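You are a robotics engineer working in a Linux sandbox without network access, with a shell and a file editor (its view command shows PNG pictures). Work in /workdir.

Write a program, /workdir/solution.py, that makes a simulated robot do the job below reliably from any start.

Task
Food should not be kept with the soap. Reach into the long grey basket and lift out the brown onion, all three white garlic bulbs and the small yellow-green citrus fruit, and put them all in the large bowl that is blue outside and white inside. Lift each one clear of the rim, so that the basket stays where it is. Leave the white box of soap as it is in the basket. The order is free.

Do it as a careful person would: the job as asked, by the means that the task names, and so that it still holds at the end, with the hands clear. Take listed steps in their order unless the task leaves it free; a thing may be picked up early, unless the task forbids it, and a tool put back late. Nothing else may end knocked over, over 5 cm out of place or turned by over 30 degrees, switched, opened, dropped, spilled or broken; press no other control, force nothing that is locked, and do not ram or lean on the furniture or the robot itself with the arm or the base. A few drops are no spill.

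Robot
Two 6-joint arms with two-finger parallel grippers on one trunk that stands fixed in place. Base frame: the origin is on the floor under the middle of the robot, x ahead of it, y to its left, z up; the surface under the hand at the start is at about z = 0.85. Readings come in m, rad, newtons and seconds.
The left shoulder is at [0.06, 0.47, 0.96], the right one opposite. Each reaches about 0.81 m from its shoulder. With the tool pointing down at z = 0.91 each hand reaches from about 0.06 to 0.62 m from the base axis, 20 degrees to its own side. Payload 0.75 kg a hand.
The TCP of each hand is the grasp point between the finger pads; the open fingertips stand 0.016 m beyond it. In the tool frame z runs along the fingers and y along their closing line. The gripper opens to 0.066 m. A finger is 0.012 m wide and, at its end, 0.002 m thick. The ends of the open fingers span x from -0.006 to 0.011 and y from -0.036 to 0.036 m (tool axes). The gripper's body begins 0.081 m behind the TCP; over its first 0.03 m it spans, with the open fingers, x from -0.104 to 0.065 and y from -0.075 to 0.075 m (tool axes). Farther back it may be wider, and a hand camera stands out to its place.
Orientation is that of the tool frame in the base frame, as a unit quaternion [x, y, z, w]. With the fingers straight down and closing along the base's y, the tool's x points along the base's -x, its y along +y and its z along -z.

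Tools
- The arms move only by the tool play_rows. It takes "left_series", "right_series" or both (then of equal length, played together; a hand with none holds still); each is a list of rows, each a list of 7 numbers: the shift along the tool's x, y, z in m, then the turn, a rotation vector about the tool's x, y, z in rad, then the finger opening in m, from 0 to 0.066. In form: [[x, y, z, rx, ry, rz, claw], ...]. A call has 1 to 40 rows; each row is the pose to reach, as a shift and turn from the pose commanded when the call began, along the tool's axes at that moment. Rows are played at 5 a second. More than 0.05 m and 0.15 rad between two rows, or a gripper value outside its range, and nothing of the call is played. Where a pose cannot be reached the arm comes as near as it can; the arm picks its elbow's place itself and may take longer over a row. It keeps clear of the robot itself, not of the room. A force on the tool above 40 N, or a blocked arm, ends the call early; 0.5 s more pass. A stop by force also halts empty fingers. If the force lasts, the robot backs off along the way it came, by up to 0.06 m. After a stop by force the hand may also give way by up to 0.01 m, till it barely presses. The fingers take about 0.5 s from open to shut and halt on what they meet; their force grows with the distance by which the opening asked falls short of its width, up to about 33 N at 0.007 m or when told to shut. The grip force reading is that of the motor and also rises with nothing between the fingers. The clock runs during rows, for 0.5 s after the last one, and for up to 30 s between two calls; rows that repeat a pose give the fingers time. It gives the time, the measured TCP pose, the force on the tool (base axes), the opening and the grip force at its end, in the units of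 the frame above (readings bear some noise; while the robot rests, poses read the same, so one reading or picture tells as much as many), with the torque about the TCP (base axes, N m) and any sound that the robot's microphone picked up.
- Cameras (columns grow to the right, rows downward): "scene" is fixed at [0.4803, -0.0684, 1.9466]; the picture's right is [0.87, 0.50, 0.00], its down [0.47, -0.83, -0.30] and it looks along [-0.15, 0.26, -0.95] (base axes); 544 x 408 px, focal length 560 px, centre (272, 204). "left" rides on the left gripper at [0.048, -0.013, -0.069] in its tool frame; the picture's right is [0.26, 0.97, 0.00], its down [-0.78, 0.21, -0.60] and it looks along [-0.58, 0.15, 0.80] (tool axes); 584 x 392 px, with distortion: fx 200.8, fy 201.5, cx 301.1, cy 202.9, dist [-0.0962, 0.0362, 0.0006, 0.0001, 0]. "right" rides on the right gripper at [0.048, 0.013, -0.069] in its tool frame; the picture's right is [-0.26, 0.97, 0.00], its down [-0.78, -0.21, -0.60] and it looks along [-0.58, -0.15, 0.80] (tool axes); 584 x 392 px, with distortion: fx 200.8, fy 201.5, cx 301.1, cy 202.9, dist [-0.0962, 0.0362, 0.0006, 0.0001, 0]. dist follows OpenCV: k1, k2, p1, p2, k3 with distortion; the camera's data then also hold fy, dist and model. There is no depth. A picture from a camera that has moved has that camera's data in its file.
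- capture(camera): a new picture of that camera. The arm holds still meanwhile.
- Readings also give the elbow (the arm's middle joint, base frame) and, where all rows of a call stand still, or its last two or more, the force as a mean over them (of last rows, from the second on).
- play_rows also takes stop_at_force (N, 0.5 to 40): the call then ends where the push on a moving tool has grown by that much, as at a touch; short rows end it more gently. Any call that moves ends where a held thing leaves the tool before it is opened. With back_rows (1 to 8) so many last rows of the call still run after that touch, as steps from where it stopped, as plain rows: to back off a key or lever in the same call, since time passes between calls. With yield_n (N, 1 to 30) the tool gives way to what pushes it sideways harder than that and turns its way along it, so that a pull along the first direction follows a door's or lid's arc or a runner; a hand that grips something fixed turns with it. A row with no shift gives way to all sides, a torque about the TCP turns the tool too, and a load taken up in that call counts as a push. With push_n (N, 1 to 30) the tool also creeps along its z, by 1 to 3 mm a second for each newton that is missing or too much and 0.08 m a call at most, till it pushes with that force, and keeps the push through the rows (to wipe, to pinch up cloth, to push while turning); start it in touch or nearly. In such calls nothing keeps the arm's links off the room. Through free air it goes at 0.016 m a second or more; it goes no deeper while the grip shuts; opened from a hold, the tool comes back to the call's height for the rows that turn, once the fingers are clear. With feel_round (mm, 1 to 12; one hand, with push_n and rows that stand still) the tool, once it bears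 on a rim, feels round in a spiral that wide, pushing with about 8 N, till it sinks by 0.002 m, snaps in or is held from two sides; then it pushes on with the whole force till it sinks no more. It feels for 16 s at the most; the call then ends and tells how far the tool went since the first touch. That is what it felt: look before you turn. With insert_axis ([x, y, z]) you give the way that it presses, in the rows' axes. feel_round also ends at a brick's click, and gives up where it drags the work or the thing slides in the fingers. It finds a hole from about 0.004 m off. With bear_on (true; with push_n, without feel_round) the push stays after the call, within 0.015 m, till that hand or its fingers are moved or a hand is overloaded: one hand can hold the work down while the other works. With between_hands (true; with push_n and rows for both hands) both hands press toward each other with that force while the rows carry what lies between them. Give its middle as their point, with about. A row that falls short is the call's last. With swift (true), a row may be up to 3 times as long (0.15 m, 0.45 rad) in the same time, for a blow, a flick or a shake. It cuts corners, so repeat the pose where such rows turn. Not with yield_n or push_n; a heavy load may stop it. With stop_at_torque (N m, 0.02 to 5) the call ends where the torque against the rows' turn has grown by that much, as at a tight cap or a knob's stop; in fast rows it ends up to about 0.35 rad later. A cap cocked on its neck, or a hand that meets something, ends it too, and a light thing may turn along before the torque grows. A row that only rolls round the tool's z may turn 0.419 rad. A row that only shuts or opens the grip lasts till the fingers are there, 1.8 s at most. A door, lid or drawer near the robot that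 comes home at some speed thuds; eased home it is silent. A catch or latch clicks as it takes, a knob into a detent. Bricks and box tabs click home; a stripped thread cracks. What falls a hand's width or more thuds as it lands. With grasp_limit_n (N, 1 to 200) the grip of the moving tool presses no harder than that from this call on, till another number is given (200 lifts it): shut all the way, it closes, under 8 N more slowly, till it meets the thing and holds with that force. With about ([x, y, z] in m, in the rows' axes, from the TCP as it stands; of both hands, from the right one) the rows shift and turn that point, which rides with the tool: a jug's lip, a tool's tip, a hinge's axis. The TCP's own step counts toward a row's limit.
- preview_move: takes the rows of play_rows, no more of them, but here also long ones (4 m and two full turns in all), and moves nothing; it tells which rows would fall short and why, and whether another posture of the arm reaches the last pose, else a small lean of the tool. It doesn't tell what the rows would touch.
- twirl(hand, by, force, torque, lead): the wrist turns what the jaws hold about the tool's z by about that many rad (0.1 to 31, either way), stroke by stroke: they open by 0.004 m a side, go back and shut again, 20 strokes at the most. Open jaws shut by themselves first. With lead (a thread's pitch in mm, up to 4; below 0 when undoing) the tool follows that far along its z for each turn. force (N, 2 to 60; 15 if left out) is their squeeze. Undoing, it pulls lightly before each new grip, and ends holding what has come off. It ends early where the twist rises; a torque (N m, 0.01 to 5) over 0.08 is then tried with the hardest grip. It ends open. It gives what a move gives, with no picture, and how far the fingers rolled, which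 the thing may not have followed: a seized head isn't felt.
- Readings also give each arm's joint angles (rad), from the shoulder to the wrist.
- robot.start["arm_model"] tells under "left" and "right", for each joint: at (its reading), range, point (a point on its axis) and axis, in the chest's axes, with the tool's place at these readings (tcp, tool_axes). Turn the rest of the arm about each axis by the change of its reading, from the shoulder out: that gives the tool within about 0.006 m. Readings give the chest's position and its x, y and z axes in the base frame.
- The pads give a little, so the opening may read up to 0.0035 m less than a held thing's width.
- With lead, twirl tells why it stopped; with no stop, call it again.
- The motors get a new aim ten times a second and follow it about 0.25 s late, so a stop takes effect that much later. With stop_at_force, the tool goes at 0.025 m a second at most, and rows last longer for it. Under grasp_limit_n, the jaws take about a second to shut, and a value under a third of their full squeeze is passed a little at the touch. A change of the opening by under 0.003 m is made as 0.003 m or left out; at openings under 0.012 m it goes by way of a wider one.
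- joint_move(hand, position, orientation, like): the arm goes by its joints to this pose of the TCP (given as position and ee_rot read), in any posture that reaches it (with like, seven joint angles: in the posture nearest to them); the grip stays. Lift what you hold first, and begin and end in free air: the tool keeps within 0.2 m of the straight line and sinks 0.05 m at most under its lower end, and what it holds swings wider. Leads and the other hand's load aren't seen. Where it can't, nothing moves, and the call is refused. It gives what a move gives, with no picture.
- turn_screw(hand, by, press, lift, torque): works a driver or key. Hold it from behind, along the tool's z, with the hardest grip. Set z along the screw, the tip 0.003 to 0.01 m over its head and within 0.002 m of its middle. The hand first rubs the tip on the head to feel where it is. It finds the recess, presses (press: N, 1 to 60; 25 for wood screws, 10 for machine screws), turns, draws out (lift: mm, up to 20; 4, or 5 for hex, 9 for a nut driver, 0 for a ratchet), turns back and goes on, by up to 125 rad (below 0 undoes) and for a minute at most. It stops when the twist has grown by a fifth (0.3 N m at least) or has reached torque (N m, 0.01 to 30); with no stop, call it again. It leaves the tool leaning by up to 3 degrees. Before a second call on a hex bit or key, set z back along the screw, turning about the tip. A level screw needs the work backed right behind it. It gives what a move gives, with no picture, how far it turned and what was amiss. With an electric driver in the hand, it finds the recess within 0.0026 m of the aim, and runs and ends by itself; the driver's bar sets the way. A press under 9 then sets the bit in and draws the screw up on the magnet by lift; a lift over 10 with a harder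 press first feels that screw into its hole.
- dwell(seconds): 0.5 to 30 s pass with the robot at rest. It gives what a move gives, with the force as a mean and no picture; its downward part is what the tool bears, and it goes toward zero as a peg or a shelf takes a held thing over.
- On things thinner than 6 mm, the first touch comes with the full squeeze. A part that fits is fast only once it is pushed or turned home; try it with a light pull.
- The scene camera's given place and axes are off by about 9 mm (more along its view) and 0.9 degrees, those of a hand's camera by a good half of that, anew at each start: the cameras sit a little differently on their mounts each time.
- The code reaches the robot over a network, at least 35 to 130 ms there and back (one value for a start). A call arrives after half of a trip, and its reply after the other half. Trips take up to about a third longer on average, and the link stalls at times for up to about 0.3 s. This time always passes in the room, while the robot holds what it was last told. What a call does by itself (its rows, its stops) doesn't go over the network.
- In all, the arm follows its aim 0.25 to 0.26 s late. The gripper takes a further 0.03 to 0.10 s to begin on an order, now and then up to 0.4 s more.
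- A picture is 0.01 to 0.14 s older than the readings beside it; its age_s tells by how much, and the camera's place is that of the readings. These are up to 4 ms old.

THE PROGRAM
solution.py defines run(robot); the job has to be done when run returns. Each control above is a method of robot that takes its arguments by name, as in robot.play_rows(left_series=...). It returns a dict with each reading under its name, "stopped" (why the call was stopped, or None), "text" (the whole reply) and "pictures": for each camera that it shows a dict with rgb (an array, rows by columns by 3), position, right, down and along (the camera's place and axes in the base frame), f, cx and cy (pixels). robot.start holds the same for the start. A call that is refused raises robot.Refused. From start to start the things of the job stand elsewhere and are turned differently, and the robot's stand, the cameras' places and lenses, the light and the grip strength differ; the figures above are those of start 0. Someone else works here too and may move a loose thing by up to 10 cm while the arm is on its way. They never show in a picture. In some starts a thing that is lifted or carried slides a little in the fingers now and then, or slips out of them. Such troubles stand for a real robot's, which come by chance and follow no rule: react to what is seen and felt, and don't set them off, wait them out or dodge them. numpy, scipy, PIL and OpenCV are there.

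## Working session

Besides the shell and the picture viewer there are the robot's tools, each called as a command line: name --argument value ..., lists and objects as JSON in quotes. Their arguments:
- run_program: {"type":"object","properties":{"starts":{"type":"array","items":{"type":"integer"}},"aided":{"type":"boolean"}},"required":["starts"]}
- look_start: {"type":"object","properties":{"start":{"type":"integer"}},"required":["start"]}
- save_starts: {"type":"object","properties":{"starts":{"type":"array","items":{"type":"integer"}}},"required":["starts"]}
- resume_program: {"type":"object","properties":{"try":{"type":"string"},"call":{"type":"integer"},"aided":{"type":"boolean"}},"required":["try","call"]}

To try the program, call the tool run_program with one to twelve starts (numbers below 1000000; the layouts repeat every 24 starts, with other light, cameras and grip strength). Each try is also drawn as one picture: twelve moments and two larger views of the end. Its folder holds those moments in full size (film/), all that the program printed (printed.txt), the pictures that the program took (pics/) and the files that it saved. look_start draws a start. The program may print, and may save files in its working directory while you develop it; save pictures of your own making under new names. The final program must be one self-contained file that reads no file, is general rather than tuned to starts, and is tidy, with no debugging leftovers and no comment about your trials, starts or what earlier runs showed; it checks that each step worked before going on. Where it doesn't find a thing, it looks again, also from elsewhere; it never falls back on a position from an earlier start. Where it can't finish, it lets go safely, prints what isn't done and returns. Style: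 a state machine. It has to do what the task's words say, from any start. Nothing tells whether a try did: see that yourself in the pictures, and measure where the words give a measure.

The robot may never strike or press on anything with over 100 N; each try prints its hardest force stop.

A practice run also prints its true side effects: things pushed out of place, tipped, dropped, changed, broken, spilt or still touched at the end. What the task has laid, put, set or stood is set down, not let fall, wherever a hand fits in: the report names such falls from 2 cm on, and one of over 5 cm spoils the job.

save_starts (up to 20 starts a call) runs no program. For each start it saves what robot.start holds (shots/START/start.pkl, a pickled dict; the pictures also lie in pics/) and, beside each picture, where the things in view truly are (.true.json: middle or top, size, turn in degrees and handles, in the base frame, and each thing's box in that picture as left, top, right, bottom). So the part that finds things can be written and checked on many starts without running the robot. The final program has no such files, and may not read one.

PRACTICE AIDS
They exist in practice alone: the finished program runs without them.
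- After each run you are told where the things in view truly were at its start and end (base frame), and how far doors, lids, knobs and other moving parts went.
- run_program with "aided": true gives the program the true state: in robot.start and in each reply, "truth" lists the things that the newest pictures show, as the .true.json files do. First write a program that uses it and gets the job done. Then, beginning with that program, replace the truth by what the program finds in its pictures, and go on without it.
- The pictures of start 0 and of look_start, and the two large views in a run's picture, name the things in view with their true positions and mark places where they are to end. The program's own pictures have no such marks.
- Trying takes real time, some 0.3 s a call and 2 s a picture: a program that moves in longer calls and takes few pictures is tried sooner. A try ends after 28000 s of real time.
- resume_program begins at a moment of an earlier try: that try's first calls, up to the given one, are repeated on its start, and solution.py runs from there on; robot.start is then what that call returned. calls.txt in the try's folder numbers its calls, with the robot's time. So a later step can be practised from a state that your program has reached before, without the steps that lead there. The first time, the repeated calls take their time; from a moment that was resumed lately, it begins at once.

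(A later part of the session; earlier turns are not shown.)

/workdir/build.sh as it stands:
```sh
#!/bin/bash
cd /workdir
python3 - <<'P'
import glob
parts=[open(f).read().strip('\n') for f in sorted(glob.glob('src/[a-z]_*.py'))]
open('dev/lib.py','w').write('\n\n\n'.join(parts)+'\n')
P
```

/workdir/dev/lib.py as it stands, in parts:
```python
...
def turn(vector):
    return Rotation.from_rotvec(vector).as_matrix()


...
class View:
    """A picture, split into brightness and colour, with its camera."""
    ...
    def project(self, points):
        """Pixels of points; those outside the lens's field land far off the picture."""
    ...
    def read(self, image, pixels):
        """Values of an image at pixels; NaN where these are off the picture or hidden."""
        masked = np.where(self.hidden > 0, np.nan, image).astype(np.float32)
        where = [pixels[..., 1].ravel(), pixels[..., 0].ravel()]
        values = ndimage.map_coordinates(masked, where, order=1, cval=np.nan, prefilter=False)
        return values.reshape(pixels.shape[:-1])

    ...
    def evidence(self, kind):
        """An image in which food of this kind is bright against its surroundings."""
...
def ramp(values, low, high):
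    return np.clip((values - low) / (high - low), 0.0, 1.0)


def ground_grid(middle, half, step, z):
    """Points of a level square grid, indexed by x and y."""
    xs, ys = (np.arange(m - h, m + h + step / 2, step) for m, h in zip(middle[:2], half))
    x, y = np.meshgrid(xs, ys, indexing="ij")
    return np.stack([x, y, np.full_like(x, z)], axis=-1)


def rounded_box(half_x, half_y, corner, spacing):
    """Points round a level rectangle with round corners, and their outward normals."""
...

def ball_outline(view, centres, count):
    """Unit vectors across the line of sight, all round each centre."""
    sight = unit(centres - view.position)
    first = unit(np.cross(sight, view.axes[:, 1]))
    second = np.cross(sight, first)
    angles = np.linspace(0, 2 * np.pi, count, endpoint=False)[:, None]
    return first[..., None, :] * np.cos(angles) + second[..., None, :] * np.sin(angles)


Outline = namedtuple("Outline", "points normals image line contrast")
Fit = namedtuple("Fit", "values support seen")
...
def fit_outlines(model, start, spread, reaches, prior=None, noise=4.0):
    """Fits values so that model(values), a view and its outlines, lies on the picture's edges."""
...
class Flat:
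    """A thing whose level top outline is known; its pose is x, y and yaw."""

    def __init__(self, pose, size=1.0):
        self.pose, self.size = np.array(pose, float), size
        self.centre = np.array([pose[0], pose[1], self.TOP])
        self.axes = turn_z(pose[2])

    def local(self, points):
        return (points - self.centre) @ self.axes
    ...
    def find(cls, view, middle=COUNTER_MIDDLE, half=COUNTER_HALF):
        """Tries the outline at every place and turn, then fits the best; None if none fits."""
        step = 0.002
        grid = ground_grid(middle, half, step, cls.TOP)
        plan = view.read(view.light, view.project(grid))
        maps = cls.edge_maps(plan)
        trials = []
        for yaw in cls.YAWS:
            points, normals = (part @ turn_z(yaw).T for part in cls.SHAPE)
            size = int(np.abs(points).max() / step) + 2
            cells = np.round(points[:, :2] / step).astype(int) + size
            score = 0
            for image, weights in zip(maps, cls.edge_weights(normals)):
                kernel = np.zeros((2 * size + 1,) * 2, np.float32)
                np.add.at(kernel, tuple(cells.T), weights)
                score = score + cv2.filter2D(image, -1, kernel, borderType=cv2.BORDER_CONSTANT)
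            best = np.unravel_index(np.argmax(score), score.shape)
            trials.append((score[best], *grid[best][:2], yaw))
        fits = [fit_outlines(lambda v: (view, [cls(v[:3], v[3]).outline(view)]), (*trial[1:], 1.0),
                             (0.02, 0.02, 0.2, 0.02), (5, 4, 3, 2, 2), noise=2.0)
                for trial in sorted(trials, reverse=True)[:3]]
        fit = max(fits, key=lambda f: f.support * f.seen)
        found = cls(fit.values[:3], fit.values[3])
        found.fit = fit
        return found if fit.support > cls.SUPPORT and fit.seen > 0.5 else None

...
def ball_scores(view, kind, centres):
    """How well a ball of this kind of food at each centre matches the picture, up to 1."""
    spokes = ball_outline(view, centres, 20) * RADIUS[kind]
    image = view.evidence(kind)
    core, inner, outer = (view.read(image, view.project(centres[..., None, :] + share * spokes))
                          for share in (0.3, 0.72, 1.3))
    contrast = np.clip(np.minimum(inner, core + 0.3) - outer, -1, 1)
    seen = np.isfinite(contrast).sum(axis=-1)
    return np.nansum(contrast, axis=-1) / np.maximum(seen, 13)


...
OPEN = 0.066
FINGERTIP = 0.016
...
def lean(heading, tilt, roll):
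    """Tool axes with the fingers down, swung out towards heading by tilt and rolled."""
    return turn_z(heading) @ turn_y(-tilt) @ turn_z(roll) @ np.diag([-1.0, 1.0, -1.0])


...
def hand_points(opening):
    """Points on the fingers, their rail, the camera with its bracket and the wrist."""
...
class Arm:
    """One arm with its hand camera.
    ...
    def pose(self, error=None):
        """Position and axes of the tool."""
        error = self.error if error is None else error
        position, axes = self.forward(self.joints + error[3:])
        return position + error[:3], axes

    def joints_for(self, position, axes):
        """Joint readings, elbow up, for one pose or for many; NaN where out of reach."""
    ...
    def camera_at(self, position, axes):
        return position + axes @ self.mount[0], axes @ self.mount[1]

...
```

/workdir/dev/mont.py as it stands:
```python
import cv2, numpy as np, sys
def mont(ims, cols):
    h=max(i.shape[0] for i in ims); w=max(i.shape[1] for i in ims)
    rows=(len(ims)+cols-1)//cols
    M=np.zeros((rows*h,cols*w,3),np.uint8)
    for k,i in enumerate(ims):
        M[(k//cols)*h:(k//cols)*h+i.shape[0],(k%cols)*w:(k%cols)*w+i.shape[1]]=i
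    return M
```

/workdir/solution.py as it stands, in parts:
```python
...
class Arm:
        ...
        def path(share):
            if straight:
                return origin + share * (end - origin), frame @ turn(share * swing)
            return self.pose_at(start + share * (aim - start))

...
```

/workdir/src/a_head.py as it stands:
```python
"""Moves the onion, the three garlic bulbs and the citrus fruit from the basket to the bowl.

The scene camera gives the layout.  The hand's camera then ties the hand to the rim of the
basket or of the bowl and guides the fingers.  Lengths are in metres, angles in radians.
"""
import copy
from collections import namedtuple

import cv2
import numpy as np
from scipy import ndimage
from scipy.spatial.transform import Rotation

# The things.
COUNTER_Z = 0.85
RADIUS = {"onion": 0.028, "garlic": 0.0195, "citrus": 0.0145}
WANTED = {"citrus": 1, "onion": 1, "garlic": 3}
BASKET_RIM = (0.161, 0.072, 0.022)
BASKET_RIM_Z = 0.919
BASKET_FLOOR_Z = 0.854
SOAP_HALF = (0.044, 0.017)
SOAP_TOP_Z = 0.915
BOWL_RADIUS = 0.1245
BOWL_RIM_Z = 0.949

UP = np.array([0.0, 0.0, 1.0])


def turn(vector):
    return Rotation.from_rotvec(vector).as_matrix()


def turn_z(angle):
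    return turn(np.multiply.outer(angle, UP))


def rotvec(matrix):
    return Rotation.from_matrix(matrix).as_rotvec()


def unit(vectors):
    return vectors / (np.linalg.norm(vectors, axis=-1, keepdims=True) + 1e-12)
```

View /workdir/view/a.png

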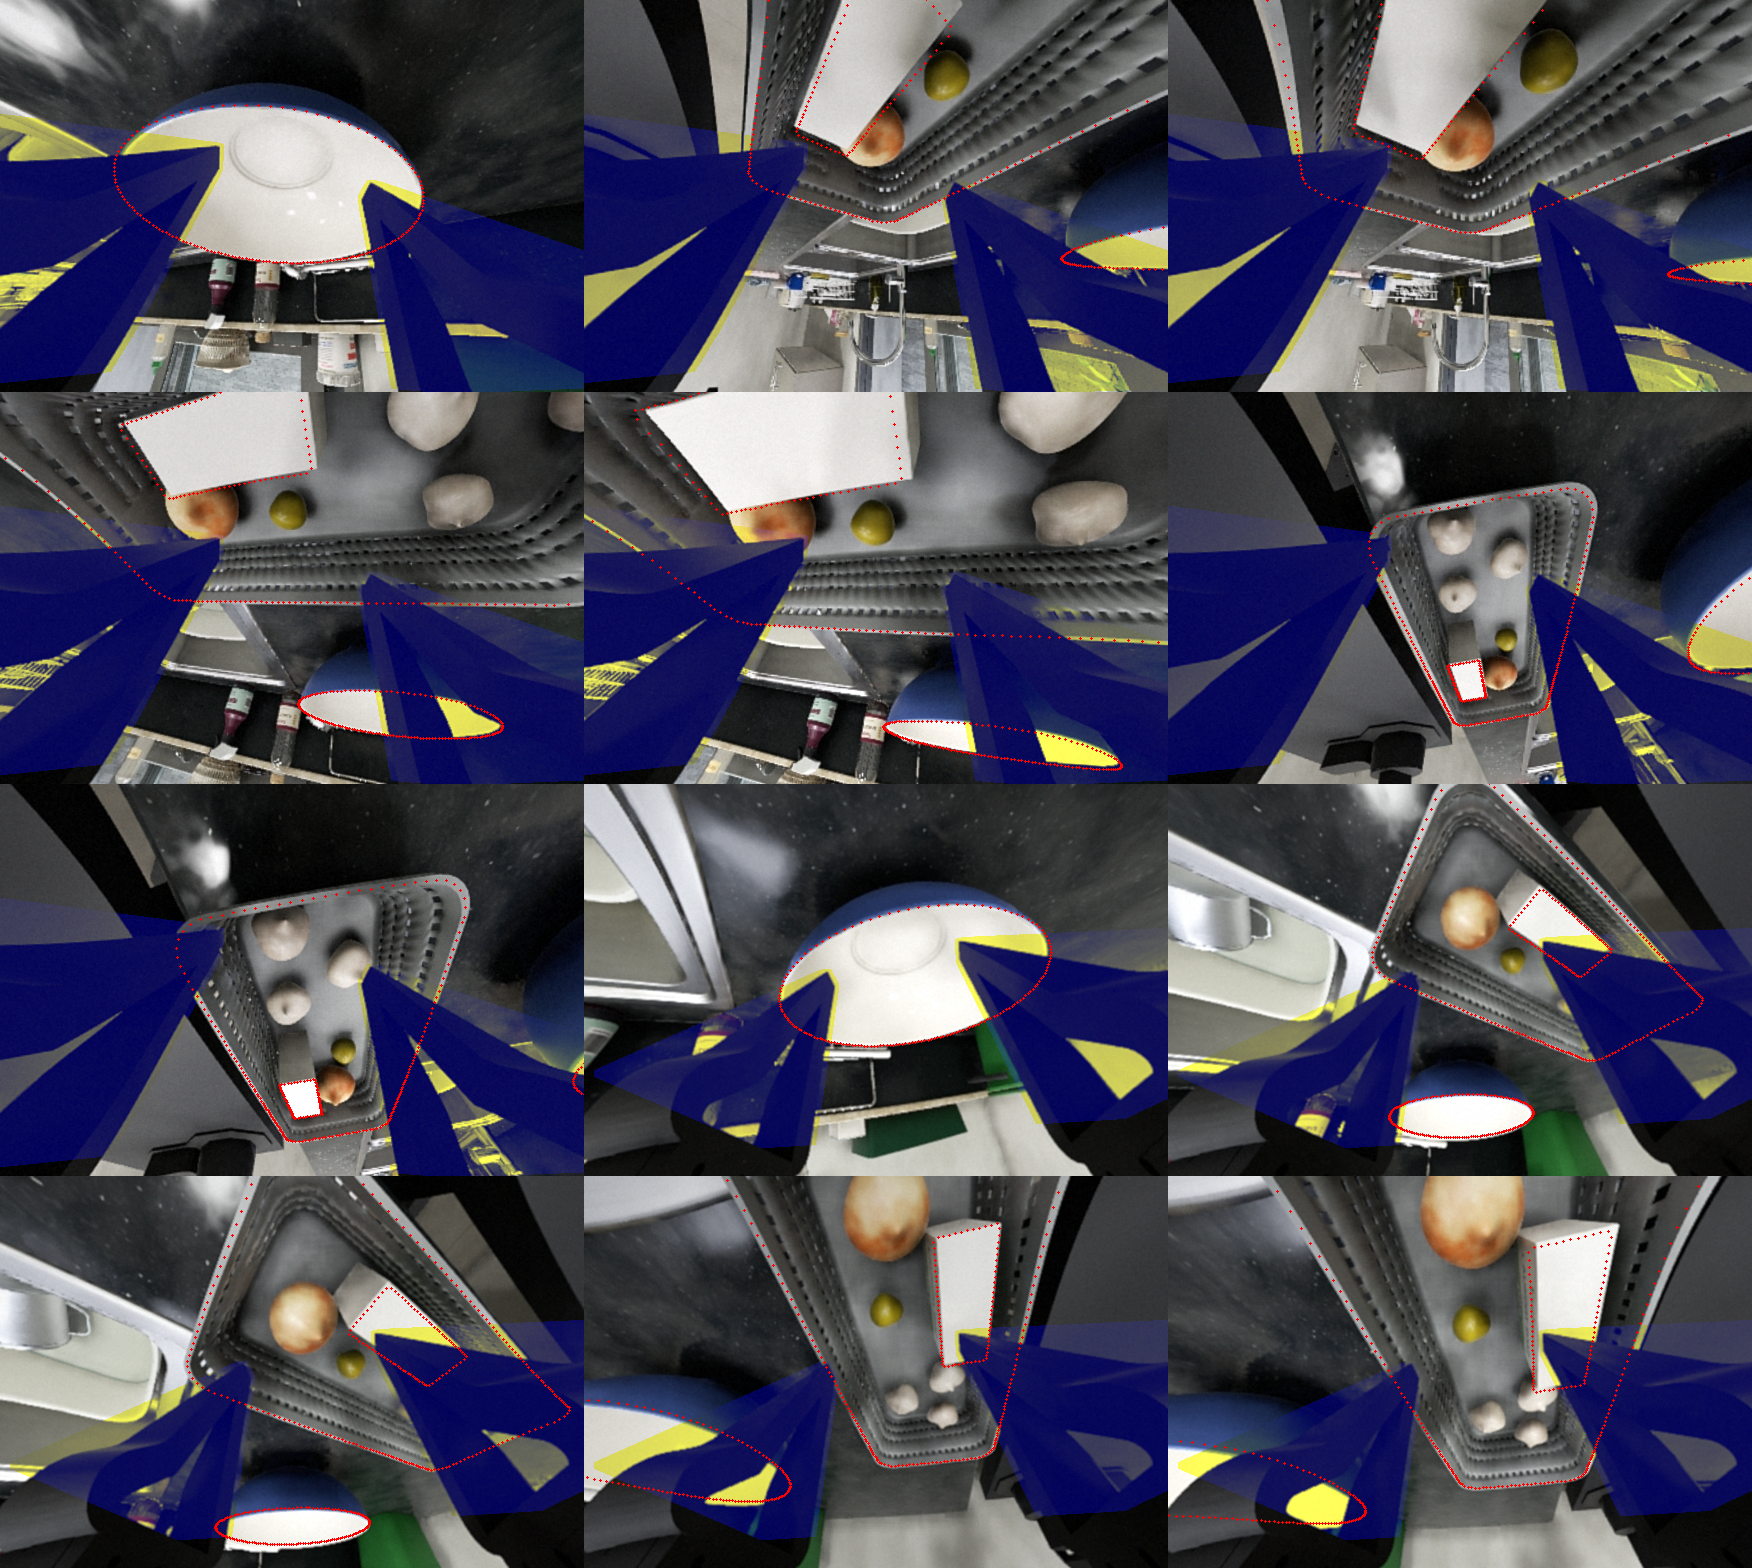

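```bash
cd /workdir; cat > src/c_things.py <<'E'
# ---------------------------------------------------------------- the things

def corner_distance(first, second):
    """Signed distance to the region in which both signed distances are negative."""
    return np.hypot(np.maximum(first, 0), np.maximum(second, 0)) + np.minimum(np.maximum(first, second), 0)


class Flat:
    """A thing whose level top outline is known; its pose is x, y and yaw."""

    def __init__(self, pose):
        self.pose = np.array(pose, float)
        self.centre = np.array([pose[0], pose[1], self.TOP])
        self.axes = turn_z(pose[2])

    def local(self, points):
        return (points - self.centre) @ self.axes

    def outline(self, view, size=1.0):
        points, normals = self.SHAPE
        return Outline(self.centre + size * points @ self.axes.T, normals @ self.axes.T,
                       view.light, self.LINE, self.CONTRAST)

    @classmethod
    def fitted(cls, view, pose, reaches=(5, 4, 3, 2, 2)):
        fit = fit_outlines(lambda v: (view, [cls(v[:3]).outline(view, v[3])]), (*pose, 1.0),
                           (0.02, 0.02, 0.2, 0.02), reaches, noise=2.0)
        return cls(fit.values[:3]), fit

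    @classmethod
    def find(cls, view, middle=COUNTER_MIDDLE, half=COUNTER_HALF):
        """Tries the outline at every place and turn, then fits the best; None if none fits."""
        step = 0.002
        grid = ground_grid(middle, half, step, cls.TOP)
        maps = cls.edge_maps(view.read(view.light, view.project(grid)))
        trials = []
        for yaw in cls.YAWS:
            points, normals = (part @ turn_z(yaw).T for part in cls.SHAPE)
            size = int(np.abs(points).max() / step) + 2
            cells = np.round(points[:, :2] / step).astype(int) + size
            score = 0
            for image, weights in zip(maps, cls.edge_weights(normals)):
                kernel = np.zeros((2 * size + 1,) * 2, np.float32)
                np.add.at(kernel, tuple(cells.T), weights)
                score = score + cv2.filter2D(image, -1, kernel, borderType=cv2.BORDER_CONSTANT)
            for _ in range(3):
                row, column = np.unravel_index(np.argmax(score), score.shape)
                trials.append((score[row, column], *grid[row, column, :2], yaw))
                score[max(row - 3, 0):row + 4, max(column - 3, 0):column + 4] = -np.inf
        fits = [cls.fitted(view, trial[1:]) for trial in sorted(trials, reverse=True)[:5]]
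        found, fit = max(fits, key=lambda pair: pair[1].support * pair[1].seen)
        return found if fit.support > cls.SUPPORT and fit.seen > 0.5 else None

    @staticmethod
    def edge_maps(plan):
        slopes = np.nan_to_num(np.gradient(cv2.GaussianBlur(plan, (0, 0), 1.0)))
        return list((slopes / (np.hypot(*slopes) + 0.05)).astype(np.float32))

    @staticmethod
    def edge_weights(normals):
        return [-normals[:, 0], -normals[:, 1]]


class Soap(Flat):
    TOP, HEIGHT, HALF = 0.915, 0.061, (0.044, 0.017)
    SHAPE, YAWS = rounded_box(*HALF, 0.0, 0.003), np.radians(np.arange(0, 180, 6))
    LINE, CONTRAST, SUPPORT = 0.0, 0.12, 0.6

    def corners(self):
        signs = np.array([(x, y, z) for x in (-1, 1) for y in (-1, 1) for z in (-1, 0)])
        return self.centre + signs * [*self.HALF, self.HEIGHT] @ self.axes.T

    def distance(self, points):
        local = self.local(points)
        beside = corner_distance(np.abs(local[..., 0]) - self.HALF[0], np.abs(local[..., 1]) - self.HALF[1])
        return corner_distance(beside, local[..., 2])


class Vessel(Flat):
    """An open container; wall() is the signed distance out from its inner wall."""

    def holds(self, point):
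        return self.wall(np.array([point[0], point[1], self.TOP])) < -0.008

    def distance(self, points, from_inside=False):
        wall = self.wall(points)
        return corner_distance(-wall if from_inside else wall - 0.008, points[..., 2] - self.TOP)


class Bowl(Vessel):
    TOP, FLOOR, RIM = 0.949, 0.858, 0.1245
    SHAPE, YAWS = rounded_box(RIM, RIM, RIM, 0.005), (0.0,)
    LINE, CONTRAST, SUPPORT = 0.0, 0.3, 0.7
    FLAT, CURVE, CURVE_Z = 0.012, 0.1075, 0.962

    def beyond_flat(self, points):
        return np.maximum(np.linalg.norm(points[..., :2] - self.centre[:2], axis=-1) - self.FLAT, 0)

    def wall(self, points):
        return np.hypot(self.beyond_flat(points), np.maximum(self.CURVE_Z - points[..., 2], 0)) - self.CURVE

    def resting(self, points, radius):
        """Centres of balls that touch the bowl's inside over these places."""
        drop = np.sqrt(np.maximum((self.CURVE - radius) ** 2 - self.beyond_flat(points) ** 2, 0))
        heights = np.maximum(self.CURVE_Z - drop, self.FLOOR + radius)
        return np.concatenate([points[..., :2], heights[..., None]], axis=-1)


class Basket(Vessel):
    TOP, FLOOR = 0.919, 0.854
    SHAPE, YAWS = rounded_box(0.161, 0.072, 0.022, 0.005), np.radians(np.arange(0, 180, 2))
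    LINE, CONTRAST, SUPPORT = 0.006, 0.15, 0.6
    INSIDE, CORNER, FLARE = (0.157, 0.067), 0.018, 0.2

    def wall(self, points):
        local = self.local(points)
        along, across = (np.abs(local[..., i]) - self.INSIDE[i] + self.CORNER for i in (0, 1))
        return corner_distance(along, across) - self.CORNER - self.FLARE * np.minimum(local[..., 2], 0)

    @staticmethod
    def edge_maps(plan):
        disc = cv2.getStructuringElement(cv2.MORPH_ELLIPSE, (7, 7))
        lines = cv2.morphologyEx(np.nan_to_num(plan, nan=9.0), cv2.MORPH_TOPHAT, disc)
        lines = np.where(np.isnan(plan), 0, ramp(lines, 0.08, 0.3)).astype(np.float32)
        return [cv2.GaussianBlur(lines, (0, 0), 1.0) - cv2.GaussianBlur(lines, (0, 0), 5.0)]

    @staticmethod
    def edge_weights(normals):
        return [np.ones(len(normals))]


class Food:
    """A piece of food, taken as a ball."""

    def __init__(self, kind, centre):
        self.kind, self.centre, self.radius = kind, np.array(centre, float), RADIUS[kind]

    def distance(self, points):
        return np.linalg.norm(points - self.centre, axis=-1) - self.radius

    def fit(self, view, height_spread, visible=None):
        """Fits centre and radius to the outline, or to the part of it that can be seen."""
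        image = view.evidence(self.kind)
        shown = slice(None)
        if visible is not None:
            shown = visible(view.position, self.centre + 1.1 * self.radius * ball_spokes(view, self.centre, 48))
            if shown.sum() < 8:
                return Fit(np.r_[self.centre, self.radius], 0.0, 0.0)

        def model(values):
            centre, radius = values[:3], values[3]
            spokes = ball_spokes(view, centre, 48)[shown]
            cone = radius / np.sqrt(1 - (radius / np.linalg.norm(centre - view.position)) ** 2)
            return view, [Outline(centre + cone * spokes, spokes, image, None, 0.3)]

        size = view.focal[0] * self.radius / np.linalg.norm(self.centre - view.position)
        reaches = [max(2.0, share * size) for share in (0.4, 0.3, 0.2, 0.2)]
        spread = (0.02, 0.02, height_spread, 0.04 * self.radius)
        fit = fit_outlines(model, (*self.centre, self.radius), spread, reaches)
        return fit._replace(seen=fit.seen * np.ones(48)[shown].sum() / 48)


def ball_scores(view, kind, centres):
    """How well a ball of this kind of food at each centre matches the picture, up to 1."""
    spokes = ball_spokes(view, centres, 20) * RADIUS[kind]
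    image = view.evidence(kind)
    core, inner, outer = (view.read(image, view.project(centres[..., None, :] + share * spokes))
                          for share in (0.3, 0.72, 1.3))
    contrast = np.clip(np.minimum(inner, core + 0.3) - outer, -1, 1)
    seen = np.isfinite(contrast).sum(axis=-1)
    return np.nansum(contrast, axis=-1) / np.maximum(seen, 13)


def find_balls(view, kind, centres, least):
    """Those of the centres that match this kind of food, the best first, with their scores."""
    scores = ball_scores(view, kind, centres)
    found = []
    while len(found) < 8 and scores.max() > least:
        best = np.unravel_index(np.argmax(scores), scores.shape)
        found.append((centres[best], scores[best]))
        scores[np.linalg.norm(centres - centres[best], axis=-1) < 1.5 * RADIUS[kind]] = -1
    return found


class Layout:
    """Where the basket, the bowl, the soap and the food are."""

    def __init__(self, basket, bowl, soap, food):
        self.basket, self.bowl, self.soap, self.food = basket, bowl, soap, food

    def vessel_at(self, point):
        return next((vessel for vessel in (self.basket, self.bowl) if vessel.holds(point)), None)

    def floor_at(self, point):
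        vessel = self.vessel_at(point)
        return vessel.FLOOR if vessel else COUNTER_Z

    def clearance(self, points, target):
        """Distance of points from all that stands round the target, the floor aside."""
        home = self.vessel_at(target.centre)
        distances = [vessel.distance(points, vessel is home) for vessel in (self.basket, self.bowl)]
        distances += [thing.distance(points) for thing in [self.soap, *self.food]
                      if thing is not target and np.linalg.norm(thing.centre - target.centre) < 0.2]
        return np.min(distances, axis=0)

    def visible(self, eyes, points, target):
        """Whether nothing stands between each eye and its points."""
        shares = np.linspace(0.06, 0.9, 15)[:, None]
        rays = points[..., None, :] + shares * (eyes[..., None, None, :] - points[..., None, :])
        return self.clearance(rays, target).min(axis=-1) > 0
E
cat > src/e_plan.py <<'E'
# ---------------------------------------------------------------- planning

CARRY_Z = 1.02
Grasp = namedtuple("Grasp", "axes short opening clearance score")
Release = namedtuple("Release", "centre axes clearance fall score")


def tool_axes(heading, tilts, azimuths, rolls):
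    """Tool axes for all these tilts, towards all these azimuths from the heading, and rolls."""
    tilt, azimuth, roll = (part.ravel() for part in np.meshgrid(tilts, azimuths, rolls))
    return lean(heading + azimuth, tilt, roll - azimuth)


def place(points, positions, axes):
    """Points of the tool frame for each of many poses of the tool."""
    return positions[:, None] + points @ np.swapaxes(axes, 1, 2)


def plan_grasp(arm, layout, food, keep=None):
    """The pose with the most room round the open fingers, near `keep` if given; None if none."""
    opening = min(OPEN, 2 * food.radius + 0.014)
    heading, rolls = arm.heading(food.centre), np.radians(np.arange(-150, 151, 10))
    axes = np.concatenate([tool_axes(heading, [0.0], [0.0], rolls)] + [
        tool_axes(heading, [tilt], np.linspace(0, 2 * np.pi, count, endpoint=False), rolls)
        for tilt, count in ((0.09, 8), (0.18, 12), (0.27, 16), (0.38, 16), (0.5, 16), (0.7, 16), (0.95, 16))])
    if keep is not None:
        axes = np.concatenate([keep[None], axes])
    tips = np.array([(x, y * opening / 2, FINGERTIP) for x in (-0.005, 0.005) for y in (-1, 1)])
    lowest = food.centre[2] + (axes[:, 2] @ tips.T).min(axis=1)
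    short = np.maximum((layout.floor_at(food.centre) + 0.004 - lowest) / -axes[:, 2, 2], 0)
    positions = food.centre - short[:, None] * axes[:, :, 2]
    usable = short < 0.0085
    for shift in (0 * UP, 0.04 * UP, -0.1 * axes[:, :, 2]):
        usable &= arm.reaches(positions + shift, axes, spare=0.06)
    if not usable.any():
        return None
    axes, short, positions = axes[usable], short[usable], positions[usable]
    clearance = layout.clearance(place(hand_points(opening), positions, axes), food).min(axis=1)
    joints = arm.joints_for(positions, axes)
    score = (np.minimum(clearance, 0.007) + 0.1 * np.minimum(clearance, 0.02) - 0.3 * short
             - 0.004 * np.arccos(-axes[:, 2, 2].clip(-1, 1)) - 0.0004 * np.abs(joints[:, 5])
             - 0.001 * np.abs(joints[:, 3]) - 0.004 * ramp(-joints[:, 2], -0.7, -0.4))
    if keep is not None:
        score -= 0.003 * np.minimum(np.linalg.norm(rotvec(keep.T @ axes), axis=1), 1.0)
    best = np.argsort(-score)[:60]
    for back in (0.04, 0.09):
        eyes, _ = arm.camera_at(positions[best] - back * axes[best, :, 2], axes[best])
        marks = food.centre + 0.8 * food.radius * np.array([(1, 0, 0), (-1, 0, 0), (0, 1, 0), (0, -1, 0), UP])
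        score[best] -= 0.004 * (1 - layout.visible(eyes, marks, food).mean(axis=1))
    best = best[np.argmax(score[best])]
    return Grasp(axes[best], short[best], opening, clearance[best], score[best])


def entry_pose(position, axes):
    """The place straight back along the tool from which it goes down into the bowl."""
    return position + axes[..., 2] * ((CARRY_Z - position[..., 2]) / axes[..., 2, 2])[..., None]


def plan_release(arm, layout, kind, in_hand):
    """A low, free place in the bowl that the hand can bring the food to; None if there is none."""
    bowl, radius = layout.bowl, RADIUS[kind]
    heading = arm.heading(bowl.centre)
    spots = ground_grid(bowl.centre, (0.064, 0.064), 0.008, 0).reshape(-1, 3)
    spots = bowl.resting(spots[np.linalg.norm(spots[:, :2] - bowl.centre[:2], axis=1) < 0.066], radius)
    for other in layout.food:
        apart = np.linalg.norm(spots[:, :2] - other.centre[:2], axis=1)
        touch = radius + other.radius + 0.003
        over = other.centre[2] + np.sqrt(np.maximum(touch ** 2 - apart ** 2, 0))
        spots[:, 2] = np.where(apart < touch, np.maximum(spots[:, 2], over), spots[:, 2])
    spots = np.concatenate([spots + lift * UP for lift in (0.002, 0.008, 0.016, 0.028)])
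    leans = tool_axes(heading, np.arange(0.05, 1.0, 0.1), [-0.3, 0.0, 0.3], [-1.2, -0.8, -0.4, 0, 0.4, 0.8, 1.2])
    centres, axes = np.repeat(spots, len(leans), axis=0), np.tile(leans, (len(spots), 1, 1))
    positions = centres - axes @ in_hand
    usable = arm.reaches(positions, axes, spare=0.06) & arm.reaches(entry_pose(positions, axes), axes, spare=0.06)
    if not usable.any():
        return None
    centres, axes, positions = centres[usable], axes[usable], positions[usable]
    fall = centres[:, 2] - bowl.FLOOR - radius
    ahead = (centres - bowl.centre) @ turn_z(heading)[:, 0]
    joints = arm.joints_for(positions, axes)
    score = (0.08 * ahead - 0.5 * fall - np.maximum(fall - 0.013, 0) - 0.002 * np.arccos(-axes[:, 2, 2])
             - 0.001 * np.abs(joints[:, 5]) - 0.001 * np.abs(joints[:, 3]))
    points = hand_points(min(OPEN, 2 * radius + 0.01))
    allowance = 0.004 * ramp(points[:, 2], -0.01, FINGERTIP)
    best = None
    for batch in np.array_split(np.argsort(-score), len(score) // 1500 + 1):
        if best is not None and best.score > score[batch[0]]:
            break
        room = layout.clearance(place(points, positions[batch], axes[batch]), Food(kind, bowl.centre))
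        clearance = (room + allowance).min(axis=1)
        total = score[batch] + 2.0 * np.minimum(clearance - 0.008, 0)
        top = np.argmax(total)
        if best is None or total[top] > best.score:
            best = Release(centres[batch[top]], axes[batch[top]], clearance[top], fall[batch[top]], total[top])
    return best
E
python3 - <<'E'
p='/workdir/src/a_head.py'; s=open(p).read()
a=s.index('# The things.'); b=s.index('UP = np')
s=s[:a]+'''COUNTER_Z = 0.85
COUNTER_MIDDLE, COUNTER_HALF = (0.52, 0.08), (0.46, 0.52)
RADIUS = {"citrus": 0.0145, "onion": 0.028, "garlic": 0.0195}
WANTED = {"citrus": 1, "onion": 1, "garlic": 3}

'''+s[b:]
open(p,'w').write(s)
p='/workdir/src/b_view.py'; s=open(p).read().replace('ball_outline','ball_spokes'); open(p,'w').write(s)
E
./build.sh
cat > dev/t_plan.py <<'E'
import sys,time; sys.path.insert(0,'dev')
from lib import *
import pickle,json,types
KIND={'onion':'onion','garlic':'garlic','calam':'citrus'}
def true_layout(s):
    T=json.load(open(f'shots/{s}/pics/000_scene.true.json'))['things']
    g=lambda n:[np.array(o.get('top') or o['centre']) for o in T if n in o['name']]
    b=g('basket')[0]*[1,1,0]
    food=[Food(k,b+d) for k,d in(('citrus',(.022,-.030,.867)),('onion',(.006,-.097,.880)),('garlic',(.030,.088,.871)),('garlic',(-.029,.059,.870)),('garlic',(-.021,.130,.869)))]
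    return Layout(Basket((*b[:2],np.pi/2)),Bowl((*g('bowl')[0][:2],0)),Soap((b[0]-.035,b[1]-.04,np.pi/2)),food)
if __name__=='__main__':
  for s in eval(sys.argv[1]):
    st=pickle.load(open(f'shots/{s}/start.pkl','rb')); r=types.SimpleNamespace(start=st); L=true_layout(s); out=[];t=time.time()
    for f in list(L.food):
        best=None
        for side in('left','right'):
            a=Arm(r,side); g=plan_grasp(a,L,f)
            rl=g and plan_release(a,L,f.kind,np.array([0,0,g.short]))
            if rl and(best is None or g.score+.3*rl.score>best[0]): best=(g.score+.3*rl.score,a,g,rl)
        if not best: out.append('NONE'); continue
        _,a,g,rl=best; q=a.joints_for(f.centre,g.axes)
        out.append('%s%s c%.0f t%.0f r%.0f s%.0f/c%.0f f%.0f t%.0f'%(f.kind[0],a.side[0].upper(),g.clearance*1e3,np.degrees(np.arccos(-g.axes[2,2])),np.degrees(q[5]),g.short*1e3,rl.clearance*1e3,rl.fall*1e3,np.degrees(np.arccos(-rl.axes[2,2]))))
        f.centre=L.bowl.resting(rl.centre,f.radius)
    print(s,' | '.join(out),'%.0fs'%(time.time()-t),flush=True)
E
(python3 dev/t_plan.py "[0,1,3,6,9,11]" & python3 dev/t_plan.py "[12,14,18,20,22,23]"; wait)
```

```text
0 cL c6 t0 r-40 s7/c10 f2 t20 | oL c8 t10 r-10 s0/c8 f2 t14 | gL c13 t5 r-35 s4/c9 f2 t14 | gL c10 t5 r-35 s6/c10 f14 t26 | gL c-2 t10 r44 s7/c8 f3 t9 2s
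1 cL c6 t0 r-40 s7/c8 f2 t32 | oL c8 t10 r-10 s0/c9 f2 t20 | gL c11 t5 r-45 s4/c8 f6 t20 | gL c9 t5 r-33 s6/c7 f12 t32 | gL c0 t15 r34 s8/c6 f13 t37 2s
12 cL c6 t5 r-38 s8/c6 f28 t54 | oL c9 t10 r-10 s0/c7 f27 t54 | gL c8 t0 r-30 s3/c-13 f10 t54 | gL c10 t5 r-36 s6/c7 f45 t54 | gL c0 t29 r36 s7/c7 f45 t54 5s
3 cL c6 t0 r-40 s7/c8 f2 t32 | oL c9 t10 r-20 s0/c9 f3 t26 | gL c8 t0 r-40 s3/c9 f6 t26 | gL c10 t5 r-46 s6/c7 f12 t37 | gL c0 t15 r35 s8/c4 f14 t43 3s
14 cL c6 t0 r-40 s7/c6 f28 t54 | oL c9 t10 r-10 s0/c8 f27 t54 | gL c12 t5 r-33 s4/c-11 f13 t54 | gL c10 t5 r-36 s6/c9 f46 t54 | gL c-1 t15 r36 s8/c5 f43 t54 5s
6 cL c6 t5 r-37 s8/c0 f16 t49 | oL c9 t10 r-10 s0/c7 f24 t54 | gL c7 t0 r-30 s3/c-3 f20 t49 | gL c10 t5 r-35 s6/c8 f42 t54 | gL c0 t29 r35 s7/c9 f44 t54 5s
18 cR c7 t5 r64 s8/c5 f8 t49 | oL c12 t22 r150 s1/c7 f8 t54 | gR c18 t15 r64 s8/c5 f20 t54 | gL c10 t5 r-57 s6/c-1 f16 t54 | gL c0 t10 r30 s8/c7 f37 t43 6s
9 cL c6 t0 r-50 s7/c5 f8 t49 | oL c9 t10 r-20 s0/c8 f17 t49 | gL c11 t5 r-44 s4/c2 f12 t49 | gL c10 t5 r-46 s6/c-9 f14 t37 | gL c0 t15 r35 s8/c7 f38 t54 6s
20 cR c7 t5 r63 s8/c8 f3 t49 | oL c9 t15 r-40 s0/c8 f4 t49 | gL c8 t0 r-50 s3/c8 f10 t37 | gL c10 t5 r-56 s6/c3 f15 t32 | gL c0 t10 r30 s8/c-1 f17 t49 4s
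11 cL c4 t10 r-43 s8/c-3 f16 t49 | oL c12 t15 r-17 s0/c9 f28 t54 | gL c7 t0 r-30 s3/c-5 f20 t54 | gL c9 t5 r-36 s6/c4 f41 t54 | gL c-2 t10 r46 s7/c8 f44 t54 5s
22 cR c6 t0 r60 s7/c11 f28 t54 | oR c8 t10 r64 s0/c1 f17 t54 | gL c12 t5 r-63 s4/c1 f14 t54 | gL c10 t5 r-57 s6/c-6 f15 t54 | gL c1 t15 r20 s8/c7 f33 t49 6s
23 cL c6 t0 r-40 s7/c8 f8 t49 | oL c8 t10 r-20 s0/c6 f9 t49 | gL c9 t0 r-40 s3/c1 f13 t49 | gL c9 t5 r-35 s6/c-1 f17 t37 | gL c0 t15 r35 s8/c-6 f14 t20 4s
```

```bash
cd /workdir; ls runs runs/005_start22 runs/005_start22/pics; python3 - <<'E'
import pickle
L=pickle.load(open('/workdir/runs/005_start22/log.pkl','rb')); print(type(L),len(L))
l=L[0]; print(type(l), l.keys() if hasattr(l,'keys') else [type(x) for x in l])
E
ls view
```

```text
runs:
003_start22
004_start22
005_start22
006_start1
006_start3
006_start5
007_start11
007_start20
007_start22
007_start9

runs/005_start22:
calls.txt
film
film.png
log.pkl
pics
printed.txt
solution.py

runs/005_start22/pics:
000_left.json
000_left.png
000_right.json
000_right.png
000_scene.json
000_scene.png
005_right.json
005_right.png
007_right.json
007_right.png
011_scene.json
011_scene.png
013_left.json
013_left.png
015_left.json
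015_left.png
018_left.json
018_left.png
020_left.json
020_left.png
022_left.json
022_left.png
026_left.json
026_left.png
028_left.json
028_left.png
031_left.json
031_left.png
033_left.json
033_left.png
<class 'list'> 12
<class 'dict'> dict_keys(['tag', 'cam', 'pic', 'read', 'reply'])
a.png
l.png
m0.png
m12.png
```

```bash
cd /workdir; python3 - <<'E'
import cv2,numpy as np,sys
sys.path.insert(0,'dev')
from mont import mont
ims=[cv2.imread(f'runs/005_start22/pics/{n}.png') for n in('005_right','007_right','011_scene')]
ims=[cv2.resize((255*(i/255)**.55).astype(np.uint8),None,fx=1.5,fy=1.5) for i in ims]
cv2.imwrite('view/a.png',mont(ims[:2],2))
E
```

```text
(no output)
```

View /workdir/view/a.png

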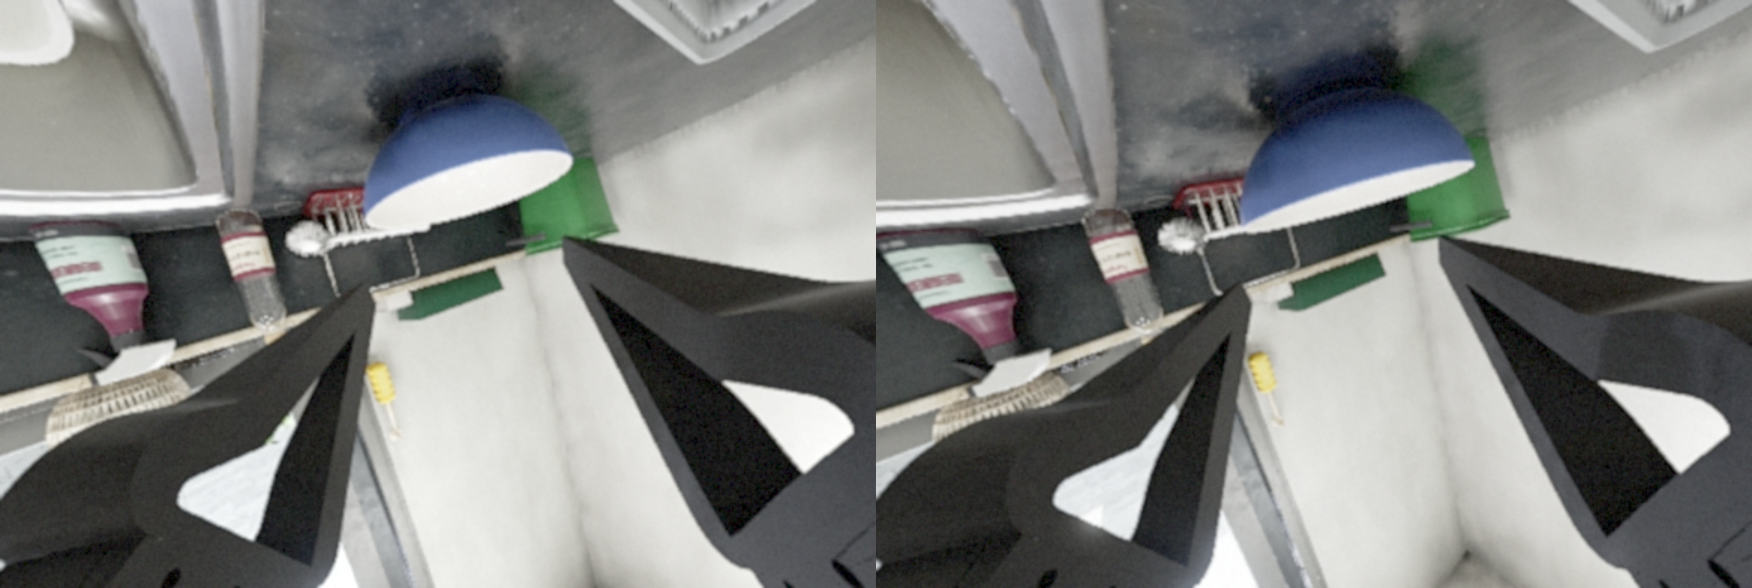

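```bash
cd /workdir; ls runs/004_start22/pics runs/003_start22/pics | grep png; sed -n '/def run/,$p' runs/004_start22/solution.py | head -50; python3 - <<'E'
import cv2,numpy as np,sys,glob
sys.path.insert(0,'dev')
from mont import mont
fs=[f for f in sorted(glob.glob('runs/004_start22/pics/*.png')) if '000' not in f][:6]
ims=[cv2.imread(f) for f in fs]
ims=[(255*(i/255)**.55).astype(np.uint8) for i in ims]
cv2.imwrite('view/a.png',mont(ims,3))
E
```

```text
000_left.png
000_right.png
000_scene.png
000_left.png
000_right.png
000_scene.png
006_right.png
008_right.png
010_right.png
013_right.png
015_right.png
018_right.png
020_right.png
021_scene.png
def run(robot):
    x=X(robot)
    x.move('right',[0.30,-0.22,1.20],DOWN)
    print(x.last['text'])
    x.move('left',[0.30,0.12,1.13],DOWN)
    # right camera looks along +y
    Rr=rv([np.radians(50),0,0])@rv([0,0,np.pi/2])@DOWN
    print(robot.preview_move(right_series=[[0,0,0,*Ro.from_matrix(DOWN.T@Rr).as_rotvec(),0.066]])['text'])
    x.move('right',[0.30,-0.07,1.11],Rr)
    r=x.shot('right'); print(r['text'], r.keys())
    for a in (45,90,135,0,-45,-90):
        x.move('left',[0.30,0.12,1.13],rv([0,0,np.radians(a)])@DOWN)
        x.shot('right',a)
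    x.shot('scene')
    x.save()
```

View /workdir/view/a.png

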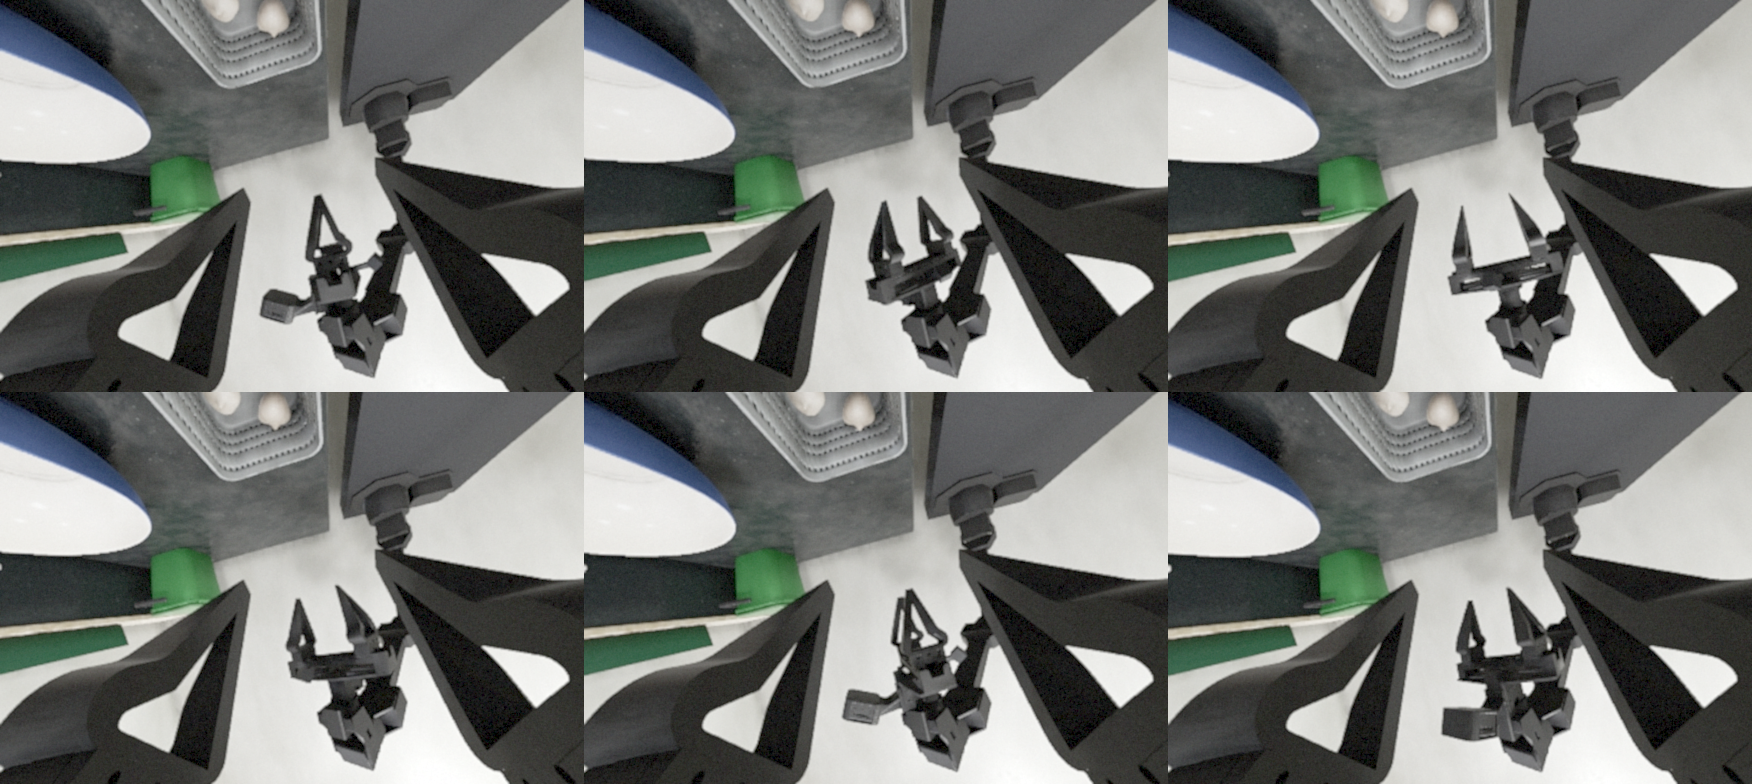

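```bash
cd /workdir; cat > dev/t_grip.py <<'E'
import sys; sys.path.insert(0,'dev')
from lib import *
from mont import mont
import pickle
from scipy.optimize import minimize
L=[l for l in pickle.load(open('runs/004_start22/log.pkl','rb')) if l['cam']=='right']
def pose(l): return np.array(l['read']['left_position']),Rotation.from_quat(l['read']['left_ee_rot']).as_matrix()
V=[View(l['pic']) for l in L]
# hand-picked finger tips (x,y) in pictures 0,1,2,3,5
tips={0:[(319,194)],1:[(301,200),(337,195)],2:[(295,205),(341,193)],3:[(299,206),(337,193)],5:[(302,208),(341,196)]}
def err(x):
    e=0
    for i,ts in tips.items():
        p,R=pose(L[i]); R=turn(x[3:])@R; px=V[i].project(p+x[:3]+np.array([(0,y,.016) for y in(-.034,.034)])@R.T)
        e+=sum(np.min(np.sum((px-t)**2,1)) for t in ts)
    return e+np.sum((x/np.r_[[.02]*3,[.06]*3])**2)
x=minimize(err,np.zeros(6),method='Powell').x; print(x,err(x))
ims=[]
for i in(0,2):
    p,R=pose(L[i]); R=turn(x[3:])@R; k=5
    im=cv2.resize((255*(np.asarray(L[i]['pic']['rgb'])[180:385,250:420,::-1]/255)**.5).astype(np.uint8),None,fx=k,fy=k,interpolation=cv2.INTER_CUBIC)
    for q in V[i].project(p+x[:3]+hand_points(.066)@R.T): cv2.circle(im,tuple(((q+.5-[250,180])*k).astype(int)),2,(0,0,255),-1)
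    ims.append(im)
cv2.imwrite('view/a.png',mont(ims,2))
E
python3 dev/t_grip.py
```

```text
[ 0.00114364  0.01159809 -0.00272381  0.03896939 -0.06181224 -0.04304583] 29.968618241790978
```

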